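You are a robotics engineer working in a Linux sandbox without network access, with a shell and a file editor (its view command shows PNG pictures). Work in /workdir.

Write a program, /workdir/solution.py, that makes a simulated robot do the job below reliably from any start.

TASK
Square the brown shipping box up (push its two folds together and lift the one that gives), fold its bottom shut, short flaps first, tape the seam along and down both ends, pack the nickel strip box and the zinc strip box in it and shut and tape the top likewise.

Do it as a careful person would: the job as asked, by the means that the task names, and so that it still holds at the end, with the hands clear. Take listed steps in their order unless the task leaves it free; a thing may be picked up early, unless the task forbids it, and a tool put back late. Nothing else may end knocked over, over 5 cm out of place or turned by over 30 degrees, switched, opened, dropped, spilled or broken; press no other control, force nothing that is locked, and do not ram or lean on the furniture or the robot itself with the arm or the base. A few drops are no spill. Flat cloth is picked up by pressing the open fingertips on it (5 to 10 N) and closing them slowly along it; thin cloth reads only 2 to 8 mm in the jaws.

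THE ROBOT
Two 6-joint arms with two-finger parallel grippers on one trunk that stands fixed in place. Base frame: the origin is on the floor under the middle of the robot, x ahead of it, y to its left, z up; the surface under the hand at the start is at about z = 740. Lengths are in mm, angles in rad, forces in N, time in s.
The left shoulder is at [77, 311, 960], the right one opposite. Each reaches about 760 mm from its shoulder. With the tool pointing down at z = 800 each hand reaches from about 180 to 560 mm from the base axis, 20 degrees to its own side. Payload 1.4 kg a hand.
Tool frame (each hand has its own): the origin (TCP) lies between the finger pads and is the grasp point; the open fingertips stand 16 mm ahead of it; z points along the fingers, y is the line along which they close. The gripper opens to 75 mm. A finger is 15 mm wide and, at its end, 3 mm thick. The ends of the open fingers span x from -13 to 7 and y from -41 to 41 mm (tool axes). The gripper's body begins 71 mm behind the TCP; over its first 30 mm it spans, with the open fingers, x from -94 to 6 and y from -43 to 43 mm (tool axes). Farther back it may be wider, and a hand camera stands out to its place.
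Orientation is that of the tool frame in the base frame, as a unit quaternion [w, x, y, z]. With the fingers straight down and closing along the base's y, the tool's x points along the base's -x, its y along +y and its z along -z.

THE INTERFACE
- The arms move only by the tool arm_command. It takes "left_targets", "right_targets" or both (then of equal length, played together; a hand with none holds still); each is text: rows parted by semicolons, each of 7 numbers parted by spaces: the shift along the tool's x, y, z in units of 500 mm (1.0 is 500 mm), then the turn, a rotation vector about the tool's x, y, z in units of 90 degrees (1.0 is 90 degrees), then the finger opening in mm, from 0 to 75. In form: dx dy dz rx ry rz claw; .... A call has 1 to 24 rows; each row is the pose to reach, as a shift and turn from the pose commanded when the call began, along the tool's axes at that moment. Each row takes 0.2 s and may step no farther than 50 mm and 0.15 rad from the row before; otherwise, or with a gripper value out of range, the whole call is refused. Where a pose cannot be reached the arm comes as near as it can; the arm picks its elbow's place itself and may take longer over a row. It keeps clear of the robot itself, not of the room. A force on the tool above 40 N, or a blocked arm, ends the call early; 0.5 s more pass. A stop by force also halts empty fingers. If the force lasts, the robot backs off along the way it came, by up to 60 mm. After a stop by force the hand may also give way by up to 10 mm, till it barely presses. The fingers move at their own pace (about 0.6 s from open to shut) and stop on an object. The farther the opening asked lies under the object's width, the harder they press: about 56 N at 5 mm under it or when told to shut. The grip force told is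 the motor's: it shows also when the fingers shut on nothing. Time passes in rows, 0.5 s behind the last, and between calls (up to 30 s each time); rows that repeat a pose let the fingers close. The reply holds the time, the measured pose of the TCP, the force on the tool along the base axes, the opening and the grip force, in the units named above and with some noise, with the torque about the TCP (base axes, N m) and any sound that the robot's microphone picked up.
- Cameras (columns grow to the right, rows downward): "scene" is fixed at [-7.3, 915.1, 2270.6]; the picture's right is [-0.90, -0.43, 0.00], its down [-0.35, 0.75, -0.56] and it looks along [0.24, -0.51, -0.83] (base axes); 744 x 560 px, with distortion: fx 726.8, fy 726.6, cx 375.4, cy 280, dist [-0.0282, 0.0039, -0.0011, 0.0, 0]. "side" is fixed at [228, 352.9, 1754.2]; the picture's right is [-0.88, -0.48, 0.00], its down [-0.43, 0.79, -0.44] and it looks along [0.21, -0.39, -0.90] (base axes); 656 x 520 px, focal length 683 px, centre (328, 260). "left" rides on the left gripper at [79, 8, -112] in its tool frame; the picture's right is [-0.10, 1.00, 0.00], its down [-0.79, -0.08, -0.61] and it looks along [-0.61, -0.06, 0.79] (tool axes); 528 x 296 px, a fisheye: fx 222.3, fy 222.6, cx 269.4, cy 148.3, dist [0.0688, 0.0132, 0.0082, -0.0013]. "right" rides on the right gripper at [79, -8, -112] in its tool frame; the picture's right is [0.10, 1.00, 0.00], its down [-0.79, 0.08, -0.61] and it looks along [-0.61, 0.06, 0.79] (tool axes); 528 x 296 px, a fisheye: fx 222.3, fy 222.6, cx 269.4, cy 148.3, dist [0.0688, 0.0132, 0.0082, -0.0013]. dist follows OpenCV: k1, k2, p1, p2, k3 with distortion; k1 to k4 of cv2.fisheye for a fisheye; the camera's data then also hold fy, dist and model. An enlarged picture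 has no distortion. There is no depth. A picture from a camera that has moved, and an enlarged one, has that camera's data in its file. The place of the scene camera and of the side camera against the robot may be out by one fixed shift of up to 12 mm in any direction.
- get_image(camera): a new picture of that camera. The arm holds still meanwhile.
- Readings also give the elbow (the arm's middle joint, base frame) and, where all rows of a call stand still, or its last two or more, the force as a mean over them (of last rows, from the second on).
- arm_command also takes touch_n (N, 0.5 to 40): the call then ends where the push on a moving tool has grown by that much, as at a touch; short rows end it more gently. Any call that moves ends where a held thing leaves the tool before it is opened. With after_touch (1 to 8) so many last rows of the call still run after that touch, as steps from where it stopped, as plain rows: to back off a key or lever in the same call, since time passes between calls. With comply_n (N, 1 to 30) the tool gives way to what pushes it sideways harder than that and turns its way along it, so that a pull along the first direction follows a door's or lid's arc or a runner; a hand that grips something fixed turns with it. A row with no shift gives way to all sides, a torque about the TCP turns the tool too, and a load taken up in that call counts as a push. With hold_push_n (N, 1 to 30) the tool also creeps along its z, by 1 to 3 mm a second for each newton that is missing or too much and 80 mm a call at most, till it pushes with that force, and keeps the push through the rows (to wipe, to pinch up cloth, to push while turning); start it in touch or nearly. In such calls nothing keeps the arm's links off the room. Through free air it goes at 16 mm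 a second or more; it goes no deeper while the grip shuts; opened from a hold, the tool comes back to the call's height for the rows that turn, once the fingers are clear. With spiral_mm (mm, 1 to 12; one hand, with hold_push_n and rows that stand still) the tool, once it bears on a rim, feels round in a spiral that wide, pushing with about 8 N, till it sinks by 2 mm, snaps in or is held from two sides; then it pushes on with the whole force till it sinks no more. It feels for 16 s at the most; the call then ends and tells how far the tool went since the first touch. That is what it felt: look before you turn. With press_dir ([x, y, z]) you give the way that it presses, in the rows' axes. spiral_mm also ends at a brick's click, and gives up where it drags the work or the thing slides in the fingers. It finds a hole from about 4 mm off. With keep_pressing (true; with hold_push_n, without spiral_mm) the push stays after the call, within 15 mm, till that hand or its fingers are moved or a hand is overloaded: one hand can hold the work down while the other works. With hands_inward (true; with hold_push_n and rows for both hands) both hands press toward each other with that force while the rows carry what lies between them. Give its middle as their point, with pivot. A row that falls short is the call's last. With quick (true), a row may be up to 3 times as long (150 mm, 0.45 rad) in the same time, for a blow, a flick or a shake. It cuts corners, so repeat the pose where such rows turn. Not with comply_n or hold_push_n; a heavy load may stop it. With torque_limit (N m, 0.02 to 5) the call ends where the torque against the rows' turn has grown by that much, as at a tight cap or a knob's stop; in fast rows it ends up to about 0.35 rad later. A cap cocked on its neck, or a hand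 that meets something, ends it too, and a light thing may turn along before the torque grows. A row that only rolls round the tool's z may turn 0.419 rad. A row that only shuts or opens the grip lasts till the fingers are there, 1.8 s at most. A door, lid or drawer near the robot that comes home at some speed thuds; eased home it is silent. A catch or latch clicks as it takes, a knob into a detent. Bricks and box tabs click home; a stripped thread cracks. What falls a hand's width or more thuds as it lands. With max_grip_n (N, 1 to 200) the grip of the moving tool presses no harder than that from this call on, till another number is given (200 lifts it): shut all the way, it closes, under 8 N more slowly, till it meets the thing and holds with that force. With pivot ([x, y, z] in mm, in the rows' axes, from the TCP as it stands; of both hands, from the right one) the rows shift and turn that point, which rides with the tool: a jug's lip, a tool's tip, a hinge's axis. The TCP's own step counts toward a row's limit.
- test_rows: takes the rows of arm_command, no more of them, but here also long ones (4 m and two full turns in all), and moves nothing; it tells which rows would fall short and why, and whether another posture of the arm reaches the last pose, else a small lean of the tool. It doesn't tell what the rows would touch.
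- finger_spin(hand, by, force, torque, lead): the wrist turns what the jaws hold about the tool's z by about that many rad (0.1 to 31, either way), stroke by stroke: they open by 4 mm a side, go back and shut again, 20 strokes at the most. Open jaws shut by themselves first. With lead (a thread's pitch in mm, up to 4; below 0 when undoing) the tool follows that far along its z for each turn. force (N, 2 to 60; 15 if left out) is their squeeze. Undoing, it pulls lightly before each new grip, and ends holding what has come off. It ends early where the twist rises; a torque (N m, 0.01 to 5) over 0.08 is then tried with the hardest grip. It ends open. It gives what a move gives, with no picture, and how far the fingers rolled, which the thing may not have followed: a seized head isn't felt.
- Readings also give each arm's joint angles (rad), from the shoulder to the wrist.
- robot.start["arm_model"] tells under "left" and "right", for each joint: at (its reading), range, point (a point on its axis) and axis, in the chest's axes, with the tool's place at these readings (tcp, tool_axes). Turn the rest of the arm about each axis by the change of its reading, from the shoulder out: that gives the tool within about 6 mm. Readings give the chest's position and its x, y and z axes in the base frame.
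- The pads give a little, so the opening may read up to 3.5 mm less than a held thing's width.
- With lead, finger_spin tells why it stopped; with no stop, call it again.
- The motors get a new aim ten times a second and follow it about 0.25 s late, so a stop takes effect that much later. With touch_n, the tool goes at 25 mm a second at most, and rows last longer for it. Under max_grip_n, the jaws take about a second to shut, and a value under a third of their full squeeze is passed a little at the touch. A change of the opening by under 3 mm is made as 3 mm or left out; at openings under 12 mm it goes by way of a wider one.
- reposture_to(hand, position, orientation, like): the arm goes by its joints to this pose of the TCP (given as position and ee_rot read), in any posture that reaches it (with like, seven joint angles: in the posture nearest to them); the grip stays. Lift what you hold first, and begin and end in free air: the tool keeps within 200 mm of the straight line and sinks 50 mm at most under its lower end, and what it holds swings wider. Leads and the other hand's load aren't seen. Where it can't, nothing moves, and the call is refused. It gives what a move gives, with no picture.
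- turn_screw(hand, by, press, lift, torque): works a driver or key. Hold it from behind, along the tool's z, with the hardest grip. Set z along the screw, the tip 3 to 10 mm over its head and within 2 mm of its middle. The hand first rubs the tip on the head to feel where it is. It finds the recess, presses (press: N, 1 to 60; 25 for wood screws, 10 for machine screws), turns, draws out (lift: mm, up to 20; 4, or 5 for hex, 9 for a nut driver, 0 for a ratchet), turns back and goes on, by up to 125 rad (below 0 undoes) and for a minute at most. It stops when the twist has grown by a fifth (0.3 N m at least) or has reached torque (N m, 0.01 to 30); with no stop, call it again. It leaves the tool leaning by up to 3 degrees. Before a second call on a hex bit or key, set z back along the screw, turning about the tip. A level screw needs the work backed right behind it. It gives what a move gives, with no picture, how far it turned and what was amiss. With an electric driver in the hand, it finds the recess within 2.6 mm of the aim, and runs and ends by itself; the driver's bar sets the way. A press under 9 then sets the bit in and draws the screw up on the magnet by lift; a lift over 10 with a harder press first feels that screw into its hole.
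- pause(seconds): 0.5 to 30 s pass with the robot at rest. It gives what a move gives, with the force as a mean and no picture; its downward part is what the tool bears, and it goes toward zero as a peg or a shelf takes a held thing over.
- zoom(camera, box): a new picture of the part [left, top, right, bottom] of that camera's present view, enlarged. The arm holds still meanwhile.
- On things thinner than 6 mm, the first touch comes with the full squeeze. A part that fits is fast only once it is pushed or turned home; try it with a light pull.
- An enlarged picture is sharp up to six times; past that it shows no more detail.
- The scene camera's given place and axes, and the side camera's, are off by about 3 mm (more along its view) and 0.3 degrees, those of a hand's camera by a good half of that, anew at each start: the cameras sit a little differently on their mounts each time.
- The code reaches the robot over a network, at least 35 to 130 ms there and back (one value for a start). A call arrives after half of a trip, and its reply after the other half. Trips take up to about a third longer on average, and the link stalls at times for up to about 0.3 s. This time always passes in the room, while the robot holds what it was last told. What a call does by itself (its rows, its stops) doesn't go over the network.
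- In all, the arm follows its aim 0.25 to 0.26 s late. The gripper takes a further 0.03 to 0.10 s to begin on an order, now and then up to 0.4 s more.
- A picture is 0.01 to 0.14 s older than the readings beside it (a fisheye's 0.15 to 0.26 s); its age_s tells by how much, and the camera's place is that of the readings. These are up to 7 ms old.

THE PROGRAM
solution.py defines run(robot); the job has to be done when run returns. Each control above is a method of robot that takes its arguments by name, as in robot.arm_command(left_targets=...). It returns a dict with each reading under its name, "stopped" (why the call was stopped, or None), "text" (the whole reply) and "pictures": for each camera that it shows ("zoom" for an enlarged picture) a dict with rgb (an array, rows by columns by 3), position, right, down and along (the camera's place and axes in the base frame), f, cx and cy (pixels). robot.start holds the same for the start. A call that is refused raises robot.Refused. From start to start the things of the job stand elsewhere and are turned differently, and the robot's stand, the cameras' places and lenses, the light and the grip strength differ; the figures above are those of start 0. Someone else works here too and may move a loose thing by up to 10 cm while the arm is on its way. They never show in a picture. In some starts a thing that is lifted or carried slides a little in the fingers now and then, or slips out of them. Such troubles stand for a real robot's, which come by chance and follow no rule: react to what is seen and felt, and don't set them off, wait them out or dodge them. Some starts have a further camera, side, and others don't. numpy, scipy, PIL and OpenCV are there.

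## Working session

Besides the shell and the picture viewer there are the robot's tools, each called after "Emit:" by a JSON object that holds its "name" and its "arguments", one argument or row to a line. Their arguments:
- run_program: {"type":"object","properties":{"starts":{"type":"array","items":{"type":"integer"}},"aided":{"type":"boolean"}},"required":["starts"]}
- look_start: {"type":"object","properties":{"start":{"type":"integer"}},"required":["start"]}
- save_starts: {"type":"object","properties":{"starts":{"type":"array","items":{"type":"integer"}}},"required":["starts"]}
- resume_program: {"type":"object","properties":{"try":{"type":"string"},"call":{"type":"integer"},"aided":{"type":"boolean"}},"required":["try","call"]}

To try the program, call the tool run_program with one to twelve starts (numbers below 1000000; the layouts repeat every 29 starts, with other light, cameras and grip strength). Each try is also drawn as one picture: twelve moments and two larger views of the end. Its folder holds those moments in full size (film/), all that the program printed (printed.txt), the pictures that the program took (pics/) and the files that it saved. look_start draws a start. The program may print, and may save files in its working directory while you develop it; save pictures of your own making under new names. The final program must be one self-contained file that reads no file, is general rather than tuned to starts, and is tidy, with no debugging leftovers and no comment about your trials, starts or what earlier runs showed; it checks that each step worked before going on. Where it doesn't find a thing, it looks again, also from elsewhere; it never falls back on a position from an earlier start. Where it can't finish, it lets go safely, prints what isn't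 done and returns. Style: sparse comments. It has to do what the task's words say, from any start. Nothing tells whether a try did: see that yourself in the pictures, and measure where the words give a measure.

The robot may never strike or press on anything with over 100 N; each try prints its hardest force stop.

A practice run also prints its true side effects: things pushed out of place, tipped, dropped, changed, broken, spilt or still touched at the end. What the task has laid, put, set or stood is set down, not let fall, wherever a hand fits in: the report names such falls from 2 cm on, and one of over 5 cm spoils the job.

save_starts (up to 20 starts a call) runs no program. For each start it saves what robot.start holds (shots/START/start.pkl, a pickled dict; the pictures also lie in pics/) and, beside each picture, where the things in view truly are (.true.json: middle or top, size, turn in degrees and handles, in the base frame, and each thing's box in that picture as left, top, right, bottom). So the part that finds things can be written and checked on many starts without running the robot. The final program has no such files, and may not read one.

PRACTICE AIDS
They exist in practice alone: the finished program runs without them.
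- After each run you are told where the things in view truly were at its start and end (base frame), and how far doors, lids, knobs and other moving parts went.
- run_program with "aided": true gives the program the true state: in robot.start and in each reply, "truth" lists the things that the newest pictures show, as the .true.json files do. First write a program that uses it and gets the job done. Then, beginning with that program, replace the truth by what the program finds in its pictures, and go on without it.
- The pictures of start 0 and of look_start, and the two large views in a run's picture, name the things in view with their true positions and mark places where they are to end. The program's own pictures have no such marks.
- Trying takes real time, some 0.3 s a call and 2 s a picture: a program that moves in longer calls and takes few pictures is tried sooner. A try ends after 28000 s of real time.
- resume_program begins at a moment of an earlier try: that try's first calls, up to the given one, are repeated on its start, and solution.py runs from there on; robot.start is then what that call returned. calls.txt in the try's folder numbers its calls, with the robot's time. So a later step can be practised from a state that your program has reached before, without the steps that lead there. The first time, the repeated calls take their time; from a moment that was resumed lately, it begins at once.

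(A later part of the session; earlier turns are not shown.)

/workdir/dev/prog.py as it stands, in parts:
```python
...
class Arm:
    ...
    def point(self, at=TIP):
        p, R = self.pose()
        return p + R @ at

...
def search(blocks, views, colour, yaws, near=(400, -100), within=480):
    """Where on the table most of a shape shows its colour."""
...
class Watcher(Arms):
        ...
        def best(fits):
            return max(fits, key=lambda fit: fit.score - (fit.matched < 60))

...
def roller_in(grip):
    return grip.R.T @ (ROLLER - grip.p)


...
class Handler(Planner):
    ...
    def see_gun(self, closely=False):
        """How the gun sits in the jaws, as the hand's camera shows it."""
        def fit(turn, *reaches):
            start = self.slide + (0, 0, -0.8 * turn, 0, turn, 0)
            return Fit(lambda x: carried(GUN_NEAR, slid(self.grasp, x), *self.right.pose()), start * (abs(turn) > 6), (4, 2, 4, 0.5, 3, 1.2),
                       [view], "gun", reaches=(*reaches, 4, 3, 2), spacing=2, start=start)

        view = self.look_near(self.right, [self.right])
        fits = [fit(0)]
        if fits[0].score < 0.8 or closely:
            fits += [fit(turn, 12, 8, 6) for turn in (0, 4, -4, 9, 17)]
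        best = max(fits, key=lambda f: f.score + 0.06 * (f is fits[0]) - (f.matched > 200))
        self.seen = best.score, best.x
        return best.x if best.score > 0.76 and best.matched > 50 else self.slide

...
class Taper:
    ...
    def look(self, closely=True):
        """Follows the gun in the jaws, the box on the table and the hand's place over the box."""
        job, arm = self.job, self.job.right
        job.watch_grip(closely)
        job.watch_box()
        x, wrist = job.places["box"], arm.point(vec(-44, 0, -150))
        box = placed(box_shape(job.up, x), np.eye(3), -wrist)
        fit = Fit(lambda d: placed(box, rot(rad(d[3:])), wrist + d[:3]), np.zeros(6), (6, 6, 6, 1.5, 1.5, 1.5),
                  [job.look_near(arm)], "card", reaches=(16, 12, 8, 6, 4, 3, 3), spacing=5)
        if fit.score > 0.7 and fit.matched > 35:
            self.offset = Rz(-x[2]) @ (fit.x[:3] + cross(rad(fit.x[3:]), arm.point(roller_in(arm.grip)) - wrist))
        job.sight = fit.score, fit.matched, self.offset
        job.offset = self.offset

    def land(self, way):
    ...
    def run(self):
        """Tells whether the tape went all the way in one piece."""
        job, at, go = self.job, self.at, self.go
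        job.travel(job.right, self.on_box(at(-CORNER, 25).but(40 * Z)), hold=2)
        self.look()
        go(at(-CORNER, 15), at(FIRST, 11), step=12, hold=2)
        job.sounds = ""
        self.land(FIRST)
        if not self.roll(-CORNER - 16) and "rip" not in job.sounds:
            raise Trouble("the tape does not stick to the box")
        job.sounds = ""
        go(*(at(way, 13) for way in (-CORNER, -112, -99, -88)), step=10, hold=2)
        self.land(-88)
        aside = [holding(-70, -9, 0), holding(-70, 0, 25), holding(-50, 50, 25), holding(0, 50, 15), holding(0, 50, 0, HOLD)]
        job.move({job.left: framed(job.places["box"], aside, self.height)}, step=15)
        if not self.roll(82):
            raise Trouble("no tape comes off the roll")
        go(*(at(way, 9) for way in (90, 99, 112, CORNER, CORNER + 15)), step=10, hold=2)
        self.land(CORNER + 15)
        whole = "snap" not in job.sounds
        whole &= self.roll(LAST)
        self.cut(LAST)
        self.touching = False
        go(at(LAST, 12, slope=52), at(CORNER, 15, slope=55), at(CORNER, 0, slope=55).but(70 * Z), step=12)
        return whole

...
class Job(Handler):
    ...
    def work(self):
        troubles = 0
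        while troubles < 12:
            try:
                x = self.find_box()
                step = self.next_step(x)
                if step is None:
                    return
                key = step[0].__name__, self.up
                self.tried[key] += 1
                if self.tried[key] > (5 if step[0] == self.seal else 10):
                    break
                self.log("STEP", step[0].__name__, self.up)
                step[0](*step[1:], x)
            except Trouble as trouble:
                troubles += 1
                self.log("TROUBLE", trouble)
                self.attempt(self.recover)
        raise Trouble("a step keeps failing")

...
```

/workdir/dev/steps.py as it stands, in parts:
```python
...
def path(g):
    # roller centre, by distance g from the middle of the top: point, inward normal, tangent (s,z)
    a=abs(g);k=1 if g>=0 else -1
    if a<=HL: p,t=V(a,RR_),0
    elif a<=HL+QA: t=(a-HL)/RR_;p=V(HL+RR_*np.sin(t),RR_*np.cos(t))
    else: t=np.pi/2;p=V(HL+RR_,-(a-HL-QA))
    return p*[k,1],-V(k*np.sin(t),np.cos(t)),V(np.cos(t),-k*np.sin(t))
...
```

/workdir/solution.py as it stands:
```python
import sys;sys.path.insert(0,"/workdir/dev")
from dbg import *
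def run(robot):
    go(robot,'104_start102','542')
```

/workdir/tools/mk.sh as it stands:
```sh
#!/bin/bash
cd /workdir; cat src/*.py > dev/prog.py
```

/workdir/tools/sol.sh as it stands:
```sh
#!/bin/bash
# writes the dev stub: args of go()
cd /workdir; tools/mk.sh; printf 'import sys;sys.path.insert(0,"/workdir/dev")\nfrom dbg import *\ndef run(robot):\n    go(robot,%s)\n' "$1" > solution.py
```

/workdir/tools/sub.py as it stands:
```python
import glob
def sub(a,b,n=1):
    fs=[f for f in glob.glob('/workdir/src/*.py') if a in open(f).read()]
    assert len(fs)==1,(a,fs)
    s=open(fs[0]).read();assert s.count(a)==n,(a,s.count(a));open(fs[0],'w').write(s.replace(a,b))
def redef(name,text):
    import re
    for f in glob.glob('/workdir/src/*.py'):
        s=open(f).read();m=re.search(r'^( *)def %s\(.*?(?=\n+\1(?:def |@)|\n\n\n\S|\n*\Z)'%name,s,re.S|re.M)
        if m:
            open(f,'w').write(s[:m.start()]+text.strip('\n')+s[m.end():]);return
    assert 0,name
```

View /workdir/view/a.png

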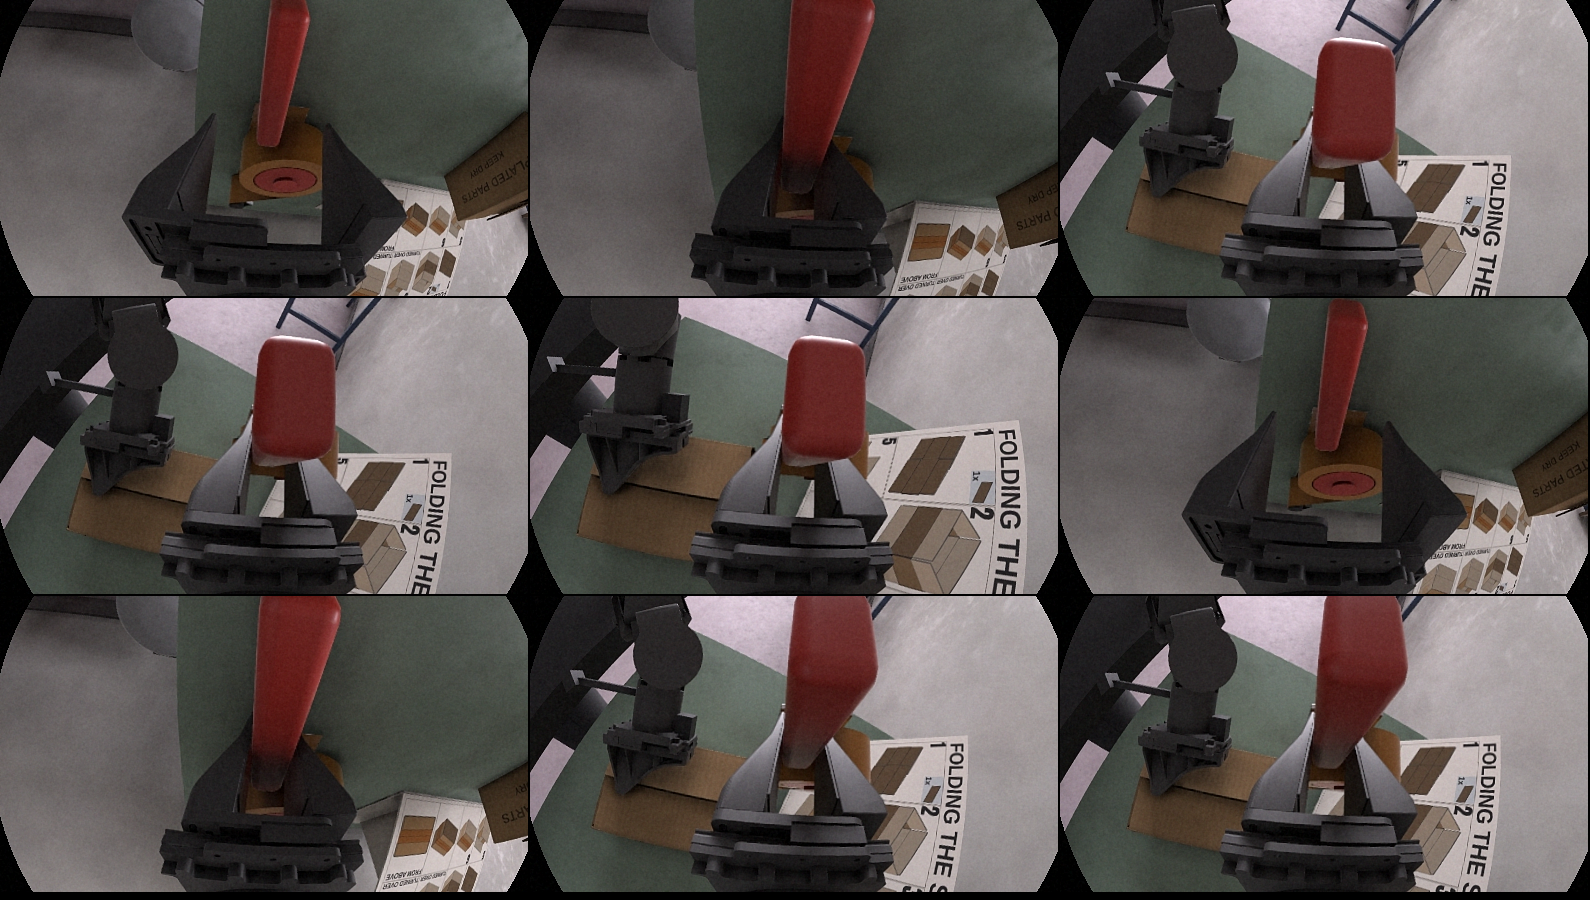

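```bash
cd /workdir; cat > /tmp/t2.py <<'E'
import glob,re,collections
H=collections.Counter();n=0
for f in sorted(glob.glob('runs/09[5-9]_*/log.txt')+glob.glob('runs/1[01][0-9]_*/log.txt')):
    for l in open(f):
        m=re.search(r'err\((.*?)\) raw\((.*?)\).*seen ([\d.]+) \((.*?)\)',l)
        if m:
            n+=1;raw=[float(v) for v in m[2].split(',')];s=float(m[3]);x=[float(v) for v in m[4].split(',')]
            H[s]+=1
            if abs(x[2])>8 or abs(raw[1])>30: print(f[5:-8],l.split()[0],'err',m[1],'raw',m[2],s,m[4])
print(n,sorted(H.items()))
E
python3 /tmp/t2.py | awk 'NR<=60||/\[/' | cut -c1-200; grep -h "has turned\|  grip " runs/10[2-4]_*/log.txt | cut -c1-150
```

```text
103_start105 232 err -2,74,2 raw -2,74,2 0.8 7,-2,1,-0
103_start105 241 err 6,71,2 raw -8,71,2 0.9 1,-0,0,-0
103_start105 245 err 8,70,2 raw -6,70,2 0.9 1,-0,0,-0
103_start105 389 err -9,73,3 raw -9,73,3 0.9 4,0,1,-1
103_start105 398 err 6,71,3 raw -12,71,3 0.9 0,1,0,-0
103_start105 406 err 8,71,2 raw -10,71,2 0.9 0,1,0,-0
103_start89 216 err -0,70,7 raw -0,70,7 0.8 5,-1,-0,-1
103_start89 225 err 5,68,7 raw -6,68,7 0.9 6,-2,0,-0
103_start89 233 err 5,64,5 raw -9,64,5 0.9 6,-1,-0,0
103_start89 352 err -13,74,6 raw -13,74,6 0.8 4,-0,-1,-1
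103_start89 361 err 7,75,5 raw -15,75,5 0.9 4,-1,-0,0
103_start89 365 err 3,73,5 raw -19,73,5 0.9 4,-1,-0,0
103_start89 484 err -9,75,5 raw -9,75,5 0.9 3,-1,-0,-1
103_start89 493 err 6,70,4 raw -13,70,4 0.8 5,-1,0,-0
103_start89 501 err 6,73,4 raw -14,73,4 0.9 4,-1,-0,0
103_start89 581 err -7,72,7 raw -7,72,7 0.9 5,-2,-1,-1
103_start89 590 err 6,70,5 raw -9,70,5 0.9 5,-3,0,-0
103_start89 598 err 4,68,5 raw -13,68,5 0.9 5,-2,-0,-0
103_start89 697 err -7,73,3 raw -7,73,3 0.9 3,-2,-0,-1
103_start89 706 err 6,75,4 raw -10,75,4 0.8 4,-3,-0,-1
103_start89 715 err 6,73,3 raw -10,73,3 0.9 4,-2,-0,-0
103_start89 715 err 6,73,3 raw -10,73,3 0.9 4,-2,-0,-0
104_start105 858 err -9,-85,2 raw -2,-83,5 0.6 11,-19,19,-1
104_start105 870 err -19,-86,-8 raw -17,-83,-5 0.5 3,-13,20,2
104_start105 879 err -18,-86,-10 raw -17,-82,-7 0.6 4,-13,20,2
104_start105 879 err -18,-86,-10 raw -17,-82,-7 0.6 4,-13,20,2
104_start105 980 err -12,-55,5 raw -5,-53,9 0.6 9,-11,16,-1
104_start105 989 err -17,-56,0 raw -15,-52,4 0.7 11,-8,18,1
104_start105 998 err -16,-57,-1 raw -15,-53,3 0.7 10,-7,18,1
104_start105 1000 err -18,-57,-2 raw -16,-53,2 0.7 10,-7,18,1
1376 [(0.4, 2), (0.5, 32), (0.6, 88), (0.7, 108), (0.8, 298), (0.9, 522), (1.0, 326)]
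```

```bash
cd /workdir; for s in 68 106; do grep -B9 "whole False" runs/104_start$s/log.txt | sed 's/\.0\b//g' | cut -c1-175; echo; done; echo; for d in runs/104_* runs/111_*; do echo -n "${d#runs/}: "; grep -E "^[0-9]+ (land 14|rolled .* 1[4-9][0-9]|cut|whole)" $d/log.txt | sed -E 's/^[0-9]+ land.* true\(([^)]*)\).*/L(\1)/; s/^[0-9]+ rolled ([0-9]+) ([0-9]+) .* true\(([^)]*)\).*/R\2(\3)/; s/^[0-9]+ cut /c/; s/^[0-9]+ whole (.).*/\1 |/' | tr '\n' ' '; echo; done
```

```text
876 rolled 50 5 84.4 true(-77,15,13) err(-8,-13,-1) raw(-4,0,-5) box(-3,3,0) seen 0.8 (5,-1,-0,-0) sight 0.3 5
883 ** snap, rip 
886 land 140.7 (-115.6,0.8,-16.2) -2.81 true(-116,15,-21) err(1,-14,5) raw(5,-1,0) box(-3,3,0) seen 0.7 (4,-0,0,-0) sight 0 0 nap, rip
895 139/1 141/1 143/1 143/1 144/1 147/1 P7/2.2 true(-115,14,-30) err(-1,-14,4) raw(3,-1,-1) box(-3,3,0) seen 0.5 (-0,-5,4,0) sight 0 0
899 ** snap, rip 
899 rolled 10 2 164.4 true(-116,11,-47) err(-0,-14,6) raw(3,-1,1) box(-3,3,0) seen 0.5 (-0,-5,4,0) sight 0 0
901 ** snap, rip 
901 cut 40
902 ** snap 
902 whole False

398 land 140.7 (-106,-3.4,-23.5) 7.6 true(-116,-2,-33) err(10,-2,10) raw(10,-3,-1) box(1,-1,-0) seen 1 (3,-1,1,0) sight 0.4 6 , riprip
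  ! slack -3 right (268,-124,864) (43,-89,168,34,70,117)
  ! slack -3 right (271,-124,849) (45,-89,170,32,72,117)
400 rolled 2 1 181.4 true(-116,10,-68) err(13,-6,9) raw(12,-7,-2) box(4,-1,2) seen 1 (3,-1,1,0) sight 0.4 6
  ! slack -6 right (272,-125,833) (48,-89,174,31,77,117)
401 ** reach right row 4 (row 4: the arm would meet the robot's body; short by 5 mm and 0.017 rad) [('(48,-89,172,22,78,115)', 107, 14), ('(49,-89,173,23,77,116)', 103, 14)]
  ! slack -2 right (274,-125,851) (41,-89,170,32,69,117)
405 ** snap 
405 cut 52
406 whole False


104_start102: L(-115,9,-19) R2(-115,10,-57) c48 T | 
104_start105: L(-117,-5,-20) R0(-118,-8,-39) c48 F | L(-118,-17,-17) R0(-115,-22,-29) c52 F | L(-115,13,-20) R3(-113,-11,-46) c48 T | 
104_start106: L(-116,-2,-33) R1(-116,10,-68) c52 F | L(-115,-1,-21) R1(-116,3,-49) c48 T | L(-115,10,-21) R2(-114,3,-58) c48 T | 
104_start65: L(-119,-8,-20) R1(-118,-2,-49) c48 T | L(-117,-3,-21) R2(-115,-4,-49) c40 T | 
104_start68: L(-116,-2,-19) R1(-114,2,-44) c48 T | L(-116,15,-21) R2(-116,11,-47) c40 F | L(-115,11,-20) R2(-116,12,-47) c40 T | 
104_start72: L(-116,1,-18) R1(-115,1,-64) c44 T | L(-114,1,-21) R2(-116,-1,-48) c44 T | 
104_start88: L(-115,8,-17) R2(-115,13,-53) c48 T | L(-116,8,-20) R2(-114,9,-50) c48 T | 
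104_start89: L(-116,2,-16) R2(-115,4,-51) c48 T | L(-116,10,-21) R2(-115,9,-48) c40 T | 
104_start91: L(-116,2,-24) R1(-116,2,-47) c48 T | L(-116,5,-21) R2(-116,-7,-47) c40 T | 
104_start92: L(-116,1,-25) R1(-116,-1,-64) c48 T | L(-115,-8,-24) R2(-114,-7,-52) c48 T | 
104_start93: L(-116,3,-20) R0(-116,4,-37) c48 T | L(-115,3,-22) R1(-116,5,-45) c52 T | 
104_start96: L(-115,-9,-29) R1(-117,-2,-52) c48 T | L(-116,4,-21) R2(-117,4,-51) c44 T | 
111_start102: L(-116,0,-23) R2(-115,4,-48) c48 T | 
```

```bash
cd /workdir; cat > /tmp/t3.py <<'E'
import glob,re,numpy as np
R=[]
for f in sorted(glob.glob('runs/09[5-9]_*/log.txt')+glob.glob('runs/104_*/log.txt')+glob.glob('runs/111_*/log.txt')):
    up=''
    for l in open(f):
        if 'STEP seal' in l: up=l.split()[-1]
        m=re.search(r'true\((.*?)\) err\((.*?)\) raw\((.*?)\).*seen ([\d.]+) \((.*?)\) sight ([\d.]+) (\d+)',l)
        if m:
            t,e,r=[[float(v) for v in m[i].split(',')] for i in(1,2,3)]
            if abs(r[1])<30: R.append((up=='top',t[0],t[1],t[2],e[1],r[1],float(m[6]),int(m[7])))
R=np.array(R)
for top in(0,1):
  for name,k in(('far',(R[:,1]>100)),('100..50',(R[:,1]<100)&(R[:,1]>50)),('50..0',(R[:,1]<=50)&(R[:,1]>0)),('0..-50',(R[:,1]<=0)&(R[:,1]>-50)),('-50..-100',(R[:,1]<=-50)&(R[:,1]>-100)),('near',R[:,1]<-100)):
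    S=R[k&(R[:,0]==top)];o=S[:,5]-S[:,4];A=np.c_[o,np.ones(len(o))];c=np.linalg.lstsq(A,S[:,5],rcond=None)[0]
    print(top,name,len(S),'true %.1f+-%.1f max %.0f | err %.1f+-%.1f raw %.1f+-%.1f off %.1f+-%.1f fit'%(S[:,2].mean(),S[:,2].std(),abs(S[:,2]).max(),S[:,4].mean(),S[:,4].std(),S[:,5].mean(),S[:,5].std(),o.mean(),o.std()),c.round(2),'res %.1f'%(S[:,5]-A@c).std(),'sight %.2f'%((S[:,6]>.7)&(S[:,7]>35)).mean())
E
python3 /tmp/t3.py
```

```text
0 far 47 true -1.3+-4.5 max 12 | err 1.6+-4.7 raw 5.2+-6.8 off 3.7+-4.1 fit [1.26 0.61] res 4.6 sight 1.00
0 100..50 28 true -0.2+-4.4 max 11 | err -0.9+-4.2 raw 0.8+-6.2 off 1.7+-4.2 fit [ 1.06 -1.02] res 4.2 sight 0.61
0 50..0 33 true -1.2+-5.0 max 12 | err 0.8+-4.3 raw 0.5+-6.1 off -0.3+-3.2 fit [1.48 0.98] res 4.0 sight 0.73
0 0..-50 31 true -1.4+-3.9 max 8 | err 0.8+-3.9 raw 0.5+-6.1 off -0.3+-3.2 fit [1.61 0.98] res 3.3 sight 1.00
0 -50..-100 38 true -0.4+-4.4 max 8 | err 0.1+-3.8 raw -0.7+-5.7 off -0.8+-3.5 fit [1.26 0.26] res 3.7 sight 0.84
0 near 50 true -0.8+-8.9 max 24 | err -0.4+-8.4 raw -1.2+-7.5 off -0.9+-4.8 fit [ 0.19 -1.07] res 7.4 sight 0.00
1 far 48 true 1.5+-6.1 max 14 | err 0.1+-5.7 raw 4.7+-3.7 off 4.5+-5.6 fit [0.2  3.77] res 3.5 sight 1.00
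1 100..50 33 true 3.5+-6.3 max 15 | err -4.3+-5.9 raw 1.6+-3.7 off 5.9+-6.1 fit [0.21 0.31] res 3.4 sight 0.97
1 50..0 31 true 5.2+-5.8 max 21 | err -5.3+-5.0 raw 0.5+-3.8 off 5.8+-5.8 fit [ 0.34 -1.46] res 3.3 sight 1.00
1 0..-50 29 true 3.6+-5.8 max 12 | err -4.5+-5.9 raw 1.3+-3.8 off 5.8+-6.9 fit [ 0.29 -0.38] res 3.3 sight 0.52
1 -50..-100 34 true 3.5+-7.2 max 17 | err -3.5+-6.1 raw 2.2+-4.6 off 5.7+-5.4 fit [0.23 0.9 ] res 4.5 sight 0.00
1 near 37 true 3.1+-7.3 max 15 | err -4.8+-7.6 raw 0.2+-4.1 off 5.0+-5.8 fit [-0.1   0.73] res 4.1 sight 0.00
```

```bash
cd /workdir; cat > /tmp/e.py <<'E'
import sys;sys.path.insert(0,'tools')
from sub import *
sub('''for turn in (0, 4, -4, 9, 17)]''','''for turn in (0, 4, -4, 9, 17, 25)]''')
sub('''return best.x if best.score > 0.76 and''','''return best.x if best.score > (0.76 if best.x[4] < 13 else 0.48) and''')
sub('''arm.point(roller_in(arm.grip)) - wrist))
''','''arm.point(roller_in(arm.grip)) - wrist))
            self.offset[1] *= 0.9 if job.up == "bottom" else 0.35  # the low box shows few edges
''')
sub('''        self.land(CORNER + 15)
''','''        self.offset[1] *= 0.3
        self.land(CORNER + 15)
''')
sub('''(5 if step[0] == self.seal else 10)''','''(7 if step[0] == self.seal else 10)''')
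E
python3 /tmp/e.py; mkdir -p old/c16a; cp src/*.py old/c16a; tools/sol.sh ""
```

```text
(no output)
```

Emit:
{"name": "run_program", "arguments": {
  "starts": [116,119,124,127,128,129,132,133,136,137,138,139],
  "aided": true
}}

```text
start 116: the program ran to its end; ended at 1419 s after 778 calls; force stops 0; side effects: none; picture: runs/112_start116/film.png
truly, at the start (base frame, mm): brown shipping box middle [479.0, -93.0, 742.0], turned -98.0 degrees; nickel strip box middle [347.0, 118.0, 758.0], turned 106.0 degrees; brown shipping box inside top [440.0, -87.0, 813.0], turned -98.0 degrees; zinc strip box middle [541.0, 119.0, 758.0], turned 28.0 degrees; brown shipping box back bottom flap middle [380.0, -221.0, 751.0], turned to 0.0 degrees (shut 90.0, open 0.0); brown shipping box front bottom flap middle [399.0, -82.0, 742.0], turned to 0.0 degrees (shut 90.0, open 0.0); brown shipping box left bottom flap middle [407.0, -53.0, 748.0], turned to 0.0 degrees (shut 90.0, open 0.0); brown shipping box right bottom flap middle [380.0, -251.0, 744.0], turned to -0.0 degrees (shut 90.0, open 0.0); brown shipping box back wall middle [461.0, -231.0, 751.0], turned to 178.0 degrees (shut 90.0, open 0.0); brown shipping box left wall middle [483.0, -63.0, 748.0], turned to 2.0 degrees (shut 90.0, open 0.0); brown shipping box right wall middle [457.0, -261.0, 744.0], turned to 2.0 degrees (shut 90.0, open 0.0); brown shipping box back top flap middle [542.0, -242.0, 751.0], turned to 0.0 degrees (shut 90.0, open 0.0); brown shipping box left top flap middle [560.0, -73.0, 748.0], turned to 0.0 degrees (shut 90.0, open 0.0); brown shipping box front top flap middle [560.0, -103.0, 742.0], turned to 0.0 degrees (shut 90.0, open 0.0); brown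 shipping box right top flap middle [534.0, -271.0, 744.0], turned to -0.0 degrees (shut 90.0, open 0.0)
truly, at the end (base frame, mm): brown shipping box middle [447.0, -83.0, 787.0], turned 1.0 degrees; nickel strip box middle [486.0, -150.0, 765.0], turned 91.0 degrees; brown shipping box inside top [449.0, -154.0, 748.0], turned 1.0 degrees; zinc strip box middle [428.0, -155.0, 764.0], turned -89.0 degrees; brown shipping box left top flap middle [383.0, -156.0, 829.0], turned to 89.5 degrees (shut 90.0, open 0.0); brown shipping box back top flap middle [450.0, -191.0, 835.0], turned to 87.1 degrees (shut 90.0, open 0.0); brown shipping box left wall middle [347.0, -156.0, 787.0], turned to 89.7 degrees (shut 90.0, open 0.0); brown shipping box back wall middle [450.0, -226.0, 787.0], turned to 90.3 degrees (shut 90.0, open 0.0); brown shipping box front top flap middle [448.0, -118.0, 835.0], turned to 87.6 degrees (shut 90.0, open 0.0); brown shipping box left bottom flap middle [383.0, -156.0, 745.0], turned to 89.7 degrees (shut 90.0, open 0.0); brown shipping box back bottom flap middle [450.0, -191.0, 742.0], turned to 90.0 degrees (shut 90.0, open 0.0); brown shipping box front bottom flap middle [448.0, -118.0, 742.0], turned to 90.0 degrees (shut 90.0, open 0.0); brown shipping box right wall middle [551.0, -153.0, 787.0], turned to 89.7 degrees (shut 90.0, open 0.0); red tape gun middle [552.0, -484.0, 769.0], turned 7.0 degrees
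truly, parts that move: brown shipping box back bottom flap turns from 90 (shut) to 0 (open) degrees: 0 at the start, -2.8 to 90.4 on the way, 90 at the end; brown shipping box front bottom flap turns from 90 (shut) to 0 (open) degrees: 0 at the start, -0.5 to 90.3 on the way, 90 at the end; brown shipping box left bottom flap turns from 90 (shut) to 0 (open) degrees: 0 at the start, 0 to 142.9 on the way, 89.7 at the end; brown shipping box right bottom flap turns from 90 (shut) to 0 (open) degrees: -0 at the start, -0 to 143.7 on the way, 89.7 at the end; brown shipping box back wall turns from 90 (shut) to 0 (open) degrees: 178 at the start, 45 to 178 on the way, 90.3 at the end; brown shipping box left wall turns from 90 (shut) to 0 (open) degrees: 2 at the start, 2 to 135 on the way, 89.7 at the end; brown shipping box right wall turns from 90 (shut) to 0 (open) degrees: 2 at the start, 2 to 135 on the way, 89.7 at the end; brown shipping box back top flap turns from 90 (shut) to 0 (open) degrees: 0 at the start, -2.4 to 90.3 on the way, 87.1 at the end

start 119: the program ran to its end; ended at 1405 s after 787 calls; force stops 0; side effects: none; picture: runs/112_start119/film.png
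truly, at the start (base frame, mm): brown shipping box middle [379.0, -132.0, 742.0], turned -3.0 degrees; nickel strip box middle [305.0, 58.0, 758.0], turned -115.0 degrees; brown shipping box inside top [377.0, -171.0, 813.0], turned -3.0 degrees; zinc strip box middle [501.0, 96.0, 758.0], turned 38.0 degrees; brown shipping box left bottom flap middle [345.0, -207.0, 748.0], turned to 0.0 degrees (shut 90.0, open 0.0); brown shipping box front bottom flap middle [375.0, -213.0, 742.0], turned to 0.0 degrees (shut 90.0, open 0.0); brown shipping box back bottom flap middle [514.0, -220.0, 751.0], turned to 0.0 degrees (shut 90.0, open 0.0); brown shipping box left wall middle [349.0, -130.0, 748.0], turned to 2.0 degrees (shut 90.0, open 0.0); brown shipping box back wall middle [518.0, -139.0, 751.0], turned to 178.0 degrees (shut 90.0, open 0.0); brown shipping box left top flap middle [353.0, -53.0, 748.0], turned to 0.0 degrees (shut 90.0, open 0.0); brown shipping box front top flap middle [383.0, -50.0, 742.0], turned to 0.0 degrees (shut 90.0, open 0.0); red tape gun middle [496.0, -489.0, 769.0], turned -3.0 degrees; brown shipping box back top flap middle [523.0, -57.0, 751.0], turned to 0.0 degrees (shut 90.0, open 0.0); brown shipping box right top flap middle [552.0, -63.0, 744.0], turned to -0.0 degrees (shut 90.0, open 0.0); box leaflet middle [733.0, -82.0, 873.0], turned -90.0 degrees
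truly, at the end (base frame, mm): brown shipping box middle [448.0, -225.0, 787.0], turned -180.0 degrees; nickel strip box middle [425.0, -164.0, 764.0], turned 90.0 degrees; brown shipping box inside top [448.0, -153.0, 748.0], turned -180.0 degrees; zinc strip box middle [481.0, -153.0, 765.0], turned 88.0 degrees; brown shipping box right top flap middle [382.0, -153.0, 829.0], turned to 90.0 degrees (shut 90.0, open 0.0); brown shipping box front top flap middle [448.0, -189.0, 833.0], turned to 90.2 degrees (shut 90.0, open 0.0); brown shipping box right wall middle [346.0, -153.0, 787.0], turned to 89.9 degrees (shut 90.0, open 0.0); brown shipping box back top flap middle [448.0, -117.0, 833.0], turned to 90.3 degrees (shut 90.0, open 0.0); brown shipping box left top flap middle [514.0, -153.0, 829.0], turned to 90.0 degrees (shut 90.0, open 0.0); brown shipping box front bottom flap middle [448.0, -189.0, 742.0], turned to 90.0 degrees (shut 90.0, open 0.0); brown shipping box back wall middle [448.0, -81.0, 787.0], turned to 90.1 degrees (shut 90.0, open 0.0); brown shipping box back bottom flap middle [448.0, -117.0, 742.0], turned to 90.0 degrees (shut 90.0, open 0.0); brown shipping box left wall middle [550.0, -152.0, 787.0], turned to 89.9 degrees (shut 90.0, open 0.0); red tape gun middle [518.0, -497.0, 769.0], turned -2.0 degrees; brown shipping box left bottom flap middle [514.0, -153.0, 745.0], turned to 89.7 degrees (shut 90.0, open 0.0)
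truly, parts that move: brown shipping box left bottom flap turns from 90 (shut) to 0 (open) degrees: 0 at the start, 0 to 141.9 on the way, 89.7 at the end; brown shipping box front bottom flap turns from 90 (shut) to 0 (open) degrees: 0 at the start, 0 to 90.3 on the way, 90 at the end; brown shipping box back bottom flap turns from 90 (shut) to 0 (open) degrees: 0 at the start, -2 to 90.3 on the way, 90 at the end; brown shipping box left wall turns from 90 (shut) to 0 (open) degrees: 2 at the start, 2 to 135 on the way, 89.9 at the end; brown shipping box back wall turns from 90 (shut) to 0 (open) degrees: 178 at the start, 45 to 178 on the way, 90.1 at the end; brown shipping box left top flap turns from 90 (shut) to 0 (open) degrees: 0 at the start, 0 to 129.3 on the way, 90 at the end; brown shipping box front top flap turns from 90 (shut) to 0 (open) degrees: 0 at the start, -2.6 to 90.3 on the way, 90.2 at the end; brown shipping box back top flap turns from 90 (shut) to 0 (open) degrees: 0 at the start, -2.7 to 90.3 on the way, 90.3 at the end

start 124: the program ran to its end; ended at 1469 s after 798 calls; force stops 0; side effects: none; picture: runs/112_start124/film.png
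truly, at the start (base frame, mm): brown shipping box middle [300.0, -5.0, 742.0], turned -90.0 degrees; nickel strip box middle [273.0, 173.0, 758.0], turned 99.0 degrees; brown shipping box inside top [260.0, -5.0, 813.0], turned -90.0 degrees; zinc strip box middle [386.0, 233.0, 758.0], turned -80.0 degrees; brown shipping box left wall middle [300.0, 25.0, 748.0], turned to 2.0 degrees (shut 90.0, open 0.0); brown shipping box front bottom flap middle [219.0, -5.0, 742.0], turned to 0.0 degrees (shut 90.0, open 0.0); brown shipping box back wall middle [300.0, -145.0, 751.0], turned to 178.0 degrees (shut 90.0, open 0.0); brown shipping box left bottom flap middle [223.0, 25.0, 748.0], turned to 0.0 degrees (shut 90.0, open 0.0); brown shipping box back bottom flap middle [219.0, -145.0, 751.0], turned to 0.0 degrees (shut 90.0, open 0.0); brown shipping box front top flap middle [381.0, -5.0, 742.0], turned to 0.0 degrees (shut 90.0, open 0.0); brown shipping box left top flap middle [377.0, 25.0, 748.0], turned to 0.0 degrees (shut 90.0, open 0.0); brown shipping box right wall middle [300.0, -175.0, 744.0], turned to 2.0 degrees (shut 90.0, open 0.0); brown shipping box right bottom flap middle [223.0, -175.0, 744.0], turned to -0.0 degrees (shut 90.0, open 0.0); brown shipping box back top flap middle [381.0, -145.0, 751.0], turned to 0.0 degrees (shut 90.0, open 0.0); brown shipping box right top flap middle [377.0, -175.0, 744.0], turned to -0.0 degrees (shut 90.0, open 0.0); red tape gun middle [339.0, -388.0, 769.0], turned 5.0 degrees
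truly, at the end (base frame, mm): brown shipping box middle [424.0, -93.0, 787.0], turned -163.0 degrees; nickel strip box middle [373.0, -46.0, 765.0], turned 105.0 degrees; zinc strip box middle [424.0, -21.0, 764.0], turned 107.0 degrees; red tape gun middle [353.0, -375.0, 769.0], turned 2.0 degrees; brown shipping box right top flap middle [340.0, -44.0, 829.0], turned to 90.0 degrees (shut 90.0, open 0.0); brown shipping box front top flap middle [414.0, -59.0, 833.0], turned to 90.2 degrees (shut 90.0, open 0.0); brown shipping box right wall middle [306.0, -54.0, 787.0], turned to 89.8 degrees (shut 90.0, open 0.0); brown shipping box back wall middle [383.0, 44.0, 787.0], turned to 90.2 degrees (shut 90.0, open 0.0); brown shipping box back top flap middle [393.0, 10.0, 833.0], turned to 90.3 degrees (shut 90.0, open 0.0); brown shipping box front bottom flap middle [414.0, -59.0, 742.0], turned to 90.0 degrees (shut 90.0, open 0.0); brown shipping box left top flap middle [467.0, -6.0, 829.0], turned to 90.0 degrees (shut 90.0, open 0.0); brown shipping box back bottom flap middle [393.0, 10.0, 742.0], turned to 90.0 degrees (shut 90.0, open 0.0)
truly, parts that move: brown shipping box left wall turns from 90 (shut) to 0 (open) degrees: 2 at the start, 2 to 135 on the way, 89.8 at the end; brown shipping box front bottom flap turns from 90 (shut) to 0 (open) degrees: 0 at the start, -0.8 to 90.3 on the way, 90 at the end; brown shipping box back wall turns from 90 (shut) to 0 (open) degrees: 178 at the start, 45 to 178 on the way, 90.2 at the end; brown shipping box left bottom flap turns from 90 (shut) to 0 (open) degrees: 0 at the start, 0 to 142.2 on the way, 89.7 at the end; brown shipping box back bottom flap turns from 90 (shut) to 0 (open) degrees: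 0 at the start, -2 to 90.3 on the way, 90 at the end; brown shipping box front top flap turns from 90 (shut) to 0 (open) degrees: 0 at the start, -0.7 to 90.3 on the way, 90.2 at the end; brown shipping box left top flap turns from 90 (shut) to 0 (open) degrees: 0 at the start, 0 to 129.3 on the way, 90 at the end; brown shipping box right wall turns from 90 (shut) to 0 (open) degrees: 2 at the start, 2 to 135 on the way, 89.8 at the end

start 127: the program ran to its end; ended at 1710 s after 973 calls; force stops 0; side effects: none; picture: runs/112_start127/film.png
truly, at the start (base frame, mm): brown shipping box middle [359.0, -221.0, 742.0], turned -94.0 degrees; nickel strip box middle [367.0, 61.0, 758.0], turned -10.0 degrees; brown shipping box inside top [320.0, -219.0, 813.0], turned -94.0 degrees; zinc strip box middle [499.0, -3.0, 758.0], turned 87.0 degrees; brown shipping box back wall middle [349.0, -361.0, 751.0], turned to 178.0 degrees (shut 90.0, open 0.0); brown shipping box back bottom flap middle [268.0, -355.0, 751.0], turned to 0.0 degrees (shut 90.0, open 0.0); brown shipping box right wall middle [347.0, -391.0, 744.0], turned to 2.0 degrees (shut 90.0, open 0.0); brown shipping box back top flap middle [430.0, -367.0, 751.0], turned to 0.0 degrees (shut 90.0, open 0.0); brown shipping box right bottom flap middle [269.0, -385.0, 744.0], turned to -0.0 degrees (shut 90.0, open 0.0); brown shipping box right top flap middle [424.0, -397.0, 744.0], turned to -0.0 degrees (shut 90.0, open 0.0); brown shipping box left wall middle [361.0, -191.0, 748.0], turned to 2.0 degrees (shut 90.0, open 0.0); brown shipping box front bottom flap middle [278.0, -216.0, 742.0], turned to 0.0 degrees (shut 90.0, open 0.0); brown shipping box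 front top flap middle [440.0, -227.0, 742.0], turned to 0.0 degrees (shut 90.0, open 0.0); brown shipping box left bottom flap middle [284.0, -186.0, 748.0], turned to 0.0 degrees (shut 90.0, open 0.0); brown shipping box left top flap middle [438.0, -197.0, 748.0], turned to 0.0 degrees (shut 90.0, open 0.0); red tape gun middle [463.0, -534.0, 769.0], turned 8.0 degrees
truly, at the end (base frame, mm): brown shipping box middle [453.0, -103.0, 787.0], turned -1.0 degrees; nickel strip box middle [473.0, -161.0, 764.0], turned -91.0 degrees; brown shipping box inside top [451.0, -174.0, 748.0], turned -1.0 degrees; zinc strip box middle [418.0, -170.0, 765.0], turned 88.0 degrees; brown shipping box left top flap middle [385.0, -173.0, 829.0], turned to 89.9 degrees (shut 90.0, open 0.0); brown shipping box back top flap middle [451.0, -210.0, 833.0], turned to 90.0 degrees (shut 90.0, open 0.0); brown shipping box left wall middle [350.0, -172.0, 787.0], turned to 89.8 degrees (shut 90.0, open 0.0); brown shipping box back wall middle [450.0, -246.0, 787.0], turned to 90.1 degrees (shut 90.0, open 0.0); brown shipping box front top flap middle [452.0, -138.0, 833.0], turned to 90.3 degrees (shut 90.0, open 0.0); brown shipping box left bottom flap middle [385.0, -173.0, 745.0], turned to 89.7 degrees (shut 90.0, open 0.0); brown shipping box right top flap middle [518.0, -176.0, 829.0], turned to 89.9 degrees (shut 90.0, open 0.0); brown shipping box back bottom flap middle [451.0, -210.0, 742.0], turned to 90.0 degrees (shut 90.0, open 0.0); brown shipping box front bottom flap middle [452.0, -138.0, 742.0], turned to 90.0 degrees (shut 90.0, open 0.0); brown shipping box right wall middle [553.0, -177.0, 787.0], turned to 89.9 degrees (shut 90.0, open 0.0); red tape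 gun middle [474.0, -540.0, 769.0], turned 11.0 degrees
truly, parts that move: brown shipping box back wall turns from 90 (shut) to 0 (open) degrees: 178 at the start, 45 to 178 on the way, 90.1 at the end; brown shipping box back bottom flap turns from 90 (shut) to 0 (open) degrees: 0 at the start, -2.4 to 90.4 on the way, 90 at the end; brown shipping box right wall turns from 90 (shut) to 0 (open) degrees: 2 at the start, 2 to 135 on the way, 89.9 at the end; brown shipping box back top flap turns from 90 (shut) to 0 (open) degrees: 0 at the start, -2.6 to 90.3 on the way, 90 at the end; brown shipping box right bottom flap turns from 90 (shut) to 0 (open) degrees: -0 at the start, -0 to 143.4 on the way, 89.7 at the end; brown shipping box right top flap turns from 90 (shut) to 0 (open) degrees: -0 at the start, -0 to 129.3 on the way, 89.9 at the end; brown shipping box left wall turns from 90 (shut) to 0 (open) degrees: 2 at the start, 2 to 135 on the way, 89.8 at the end; brown shipping box front bottom flap turns from 90 (shut) to 0 (open) degrees: 0 at the start, -0.7 to 90.3 on the way, 90 at the end

start 128: the program ran to its end; ended at 1603 s after 907 calls; force stops 0; side effects: none; picture: runs/112_start128/film.png
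truly, at the start (base frame, mm): brown shipping box middle [350.0, -5.0, 742.0], turned -90.0 degrees; nickel strip box middle [296.0, 288.0, 758.0], turned -137.0 degrees; brown shipping box inside top [310.0, -5.0, 813.0], turned -90.0 degrees; zinc strip box middle [416.0, 156.0, 758.0], turned -145.0 degrees; brown shipping box front bottom flap middle [269.0, -5.0, 742.0], turned to 0.0 degrees (shut 90.0, open 0.0); brown shipping box left bottom flap middle [273.0, 25.0, 748.0], turned to 0.0 degrees (shut 90.0, open 0.0); brown shipping box left wall middle [350.0, 25.0, 748.0], turned to 2.0 degrees (shut 90.0, open 0.0); brown shipping box back bottom flap middle [269.0, -145.0, 751.0], turned to 0.0 degrees (shut 90.0, open 0.0); brown shipping box back wall middle [350.0, -145.0, 751.0], turned to 178.0 degrees (shut 90.0, open 0.0); brown shipping box right bottom flap middle [273.0, -175.0, 744.0], turned to -0.0 degrees (shut 90.0, open 0.0); brown shipping box right wall middle [350.0, -175.0, 744.0], turned to 2.0 degrees (shut 90.0, open 0.0); brown shipping box left top flap middle [427.0, 25.0, 748.0], turned to 0.0 degrees (shut 90.0, open 0.0); brown shipping box front top flap middle [431.0, -5.0, 742.0], turned to 0.0 degrees (shut 90.0, open 0.0); brown shipping box back top flap middle [431.0, -145.0, 751.0], turned to 0.0 degrees (shut 90.0, open 0.0); brown shipping box right top flap middle [428.0, -175.0, 744.0], turned to -0.0 degrees (shut 90.0, open 0.0); red tape gun middle [389.0, -388.0, 769.0], turned 5.0 degrees
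truly, at the end (base frame, mm): brown shipping box middle [420.0, -31.0, 787.0], turned 9.0 degrees; nickel strip box middle [446.0, -83.0, 764.0], turned 99.0 degrees; zinc strip box middle [394.0, -99.0, 765.0], turned 99.0 degrees; red tape gun middle [391.0, -384.0, 769.0], turned 5.0 degrees; brown shipping box left top flap middle [366.0, -113.0, 829.0], turned to 90.0 degrees (shut 90.0, open 0.0); brown shipping box back top flap middle [437.0, -138.0, 833.0], turned to 90.1 degrees (shut 90.0, open 0.0); brown shipping box left wall middle [331.0, -118.0, 787.0], turned to 89.8 degrees (shut 90.0, open 0.0); brown shipping box back wall middle [443.0, -173.0, 787.0], turned to 90.2 degrees (shut 90.0, open 0.0); brown shipping box front top flap middle [425.0, -66.0, 833.0], turned to 90.3 degrees (shut 90.0, open 0.0); brown shipping box left bottom flap middle [366.0, -113.0, 745.0], turned to 89.7 degrees (shut 90.0, open 0.0); brown shipping box back bottom flap middle [437.0, -138.0, 742.0], turned to 90.0 degrees (shut 90.0, open 0.0); brown shipping box right top flap middle [497.0, -91.0, 829.0], turned to 90.0 degrees (shut 90.0, open 0.0); brown shipping box front bottom flap middle [425.0, -66.0, 742.0], turned to 90.0 degrees (shut 90.0, open 0.0); brown shipping box right wall middle [532.0, -85.0, 787.0], turned to 89.8 degrees (shut 90.0, open 0.0)
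truly, parts that move: brown shipping box front bottom flap turns from 90 (shut) to 0 (open) degrees: 0 at the start, -0.6 to 90.3 on the way, 90 at the end; brown shipping box left bottom flap turns from 90 (shut) to 0 (open) degrees: 0 at the start, 0 to 141.4 on the way, 89.7 at the end; brown shipping box left wall turns from 90 (shut) to 0 (open) degrees: 2 at the start, 2 to 135 on the way, 89.8 at the end; brown shipping box back bottom flap turns from 90 (shut) to 0 (open) degrees: 0 at the start, -2 to 90.4 on the way, 90 at the end; brown shipping box back wall turns from 90 (shut) to 0 (open) degrees: 178 at the start, 45 to 178 on the way, 90.2 at the end; brown shipping box right bottom flap turns from 90 (shut) to 0 (open) degrees: -0 at the start, -0 to 143.3 on the way, 89.7 at the end; brown shipping box right wall turns from 90 (shut) to 0 (open) degrees: 2 at the start, 2 to 135 on the way, 89.8 at the end; brown shipping box left top flap turns from 90 (shut) to 0 (open) degrees: 0 at the start, 0 to 129.4 on the way, 90 at the end

start 129: the program ran to its end; ended at 1484 s after 786 calls; force stops 0; side effects: none; picture: runs/112_start129/film.png
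truly, at the start (base frame, mm): brown shipping box middle [400.0, -55.0, 742.0], turned -90.0 degrees; nickel strip box middle [559.0, 193.0, 758.0], turned -63.0 degrees; brown shipping box inside top [360.0, -55.0, 813.0], turned -90.0 degrees; zinc strip box middle [347.0, 111.0, 758.0], turned 79.0 degrees; brown shipping box back bottom flap middle [319.0, -195.0, 751.0], turned to 0.0 degrees (shut 90.0, open 0.0); brown shipping box front bottom flap middle [319.0, -55.0, 742.0], turned to 0.0 degrees (shut 90.0, open 0.0); brown shipping box left bottom flap middle [323.0, -25.0, 748.0], turned to 0.0 degrees (shut 90.0, open 0.0); brown shipping box right bottom flap middle [323.0, -225.0, 744.0], turned to -0.0 degrees (shut 90.0, open 0.0); brown shipping box back wall middle [400.0, -195.0, 751.0], turned to 178.0 degrees (shut 90.0, open 0.0); brown shipping box left wall middle [400.0, -25.0, 748.0], turned to 2.0 degrees (shut 90.0, open 0.0); brown shipping box right wall middle [400.0, -225.0, 744.0], turned to 2.0 degrees (shut 90.0, open 0.0); brown shipping box back top flap middle [481.0, -195.0, 751.0], turned to 0.0 degrees (shut 90.0, open 0.0); brown shipping box front top flap middle [481.0, -55.0, 742.0], turned to 0.0 degrees (shut 90.0, open 0.0); brown shipping box left top flap middle [477.0, -25.0, 748.0], turned to 0.0 degrees (shut 90.0, open 0.0); brown shipping box right top flap middle [477.0, -225.0, 744.0], turned to -0.0 degrees (shut 90.0, open 0.0); red tape gun middle [439.0, -438.0, 769.0], turned 5.0 degrees
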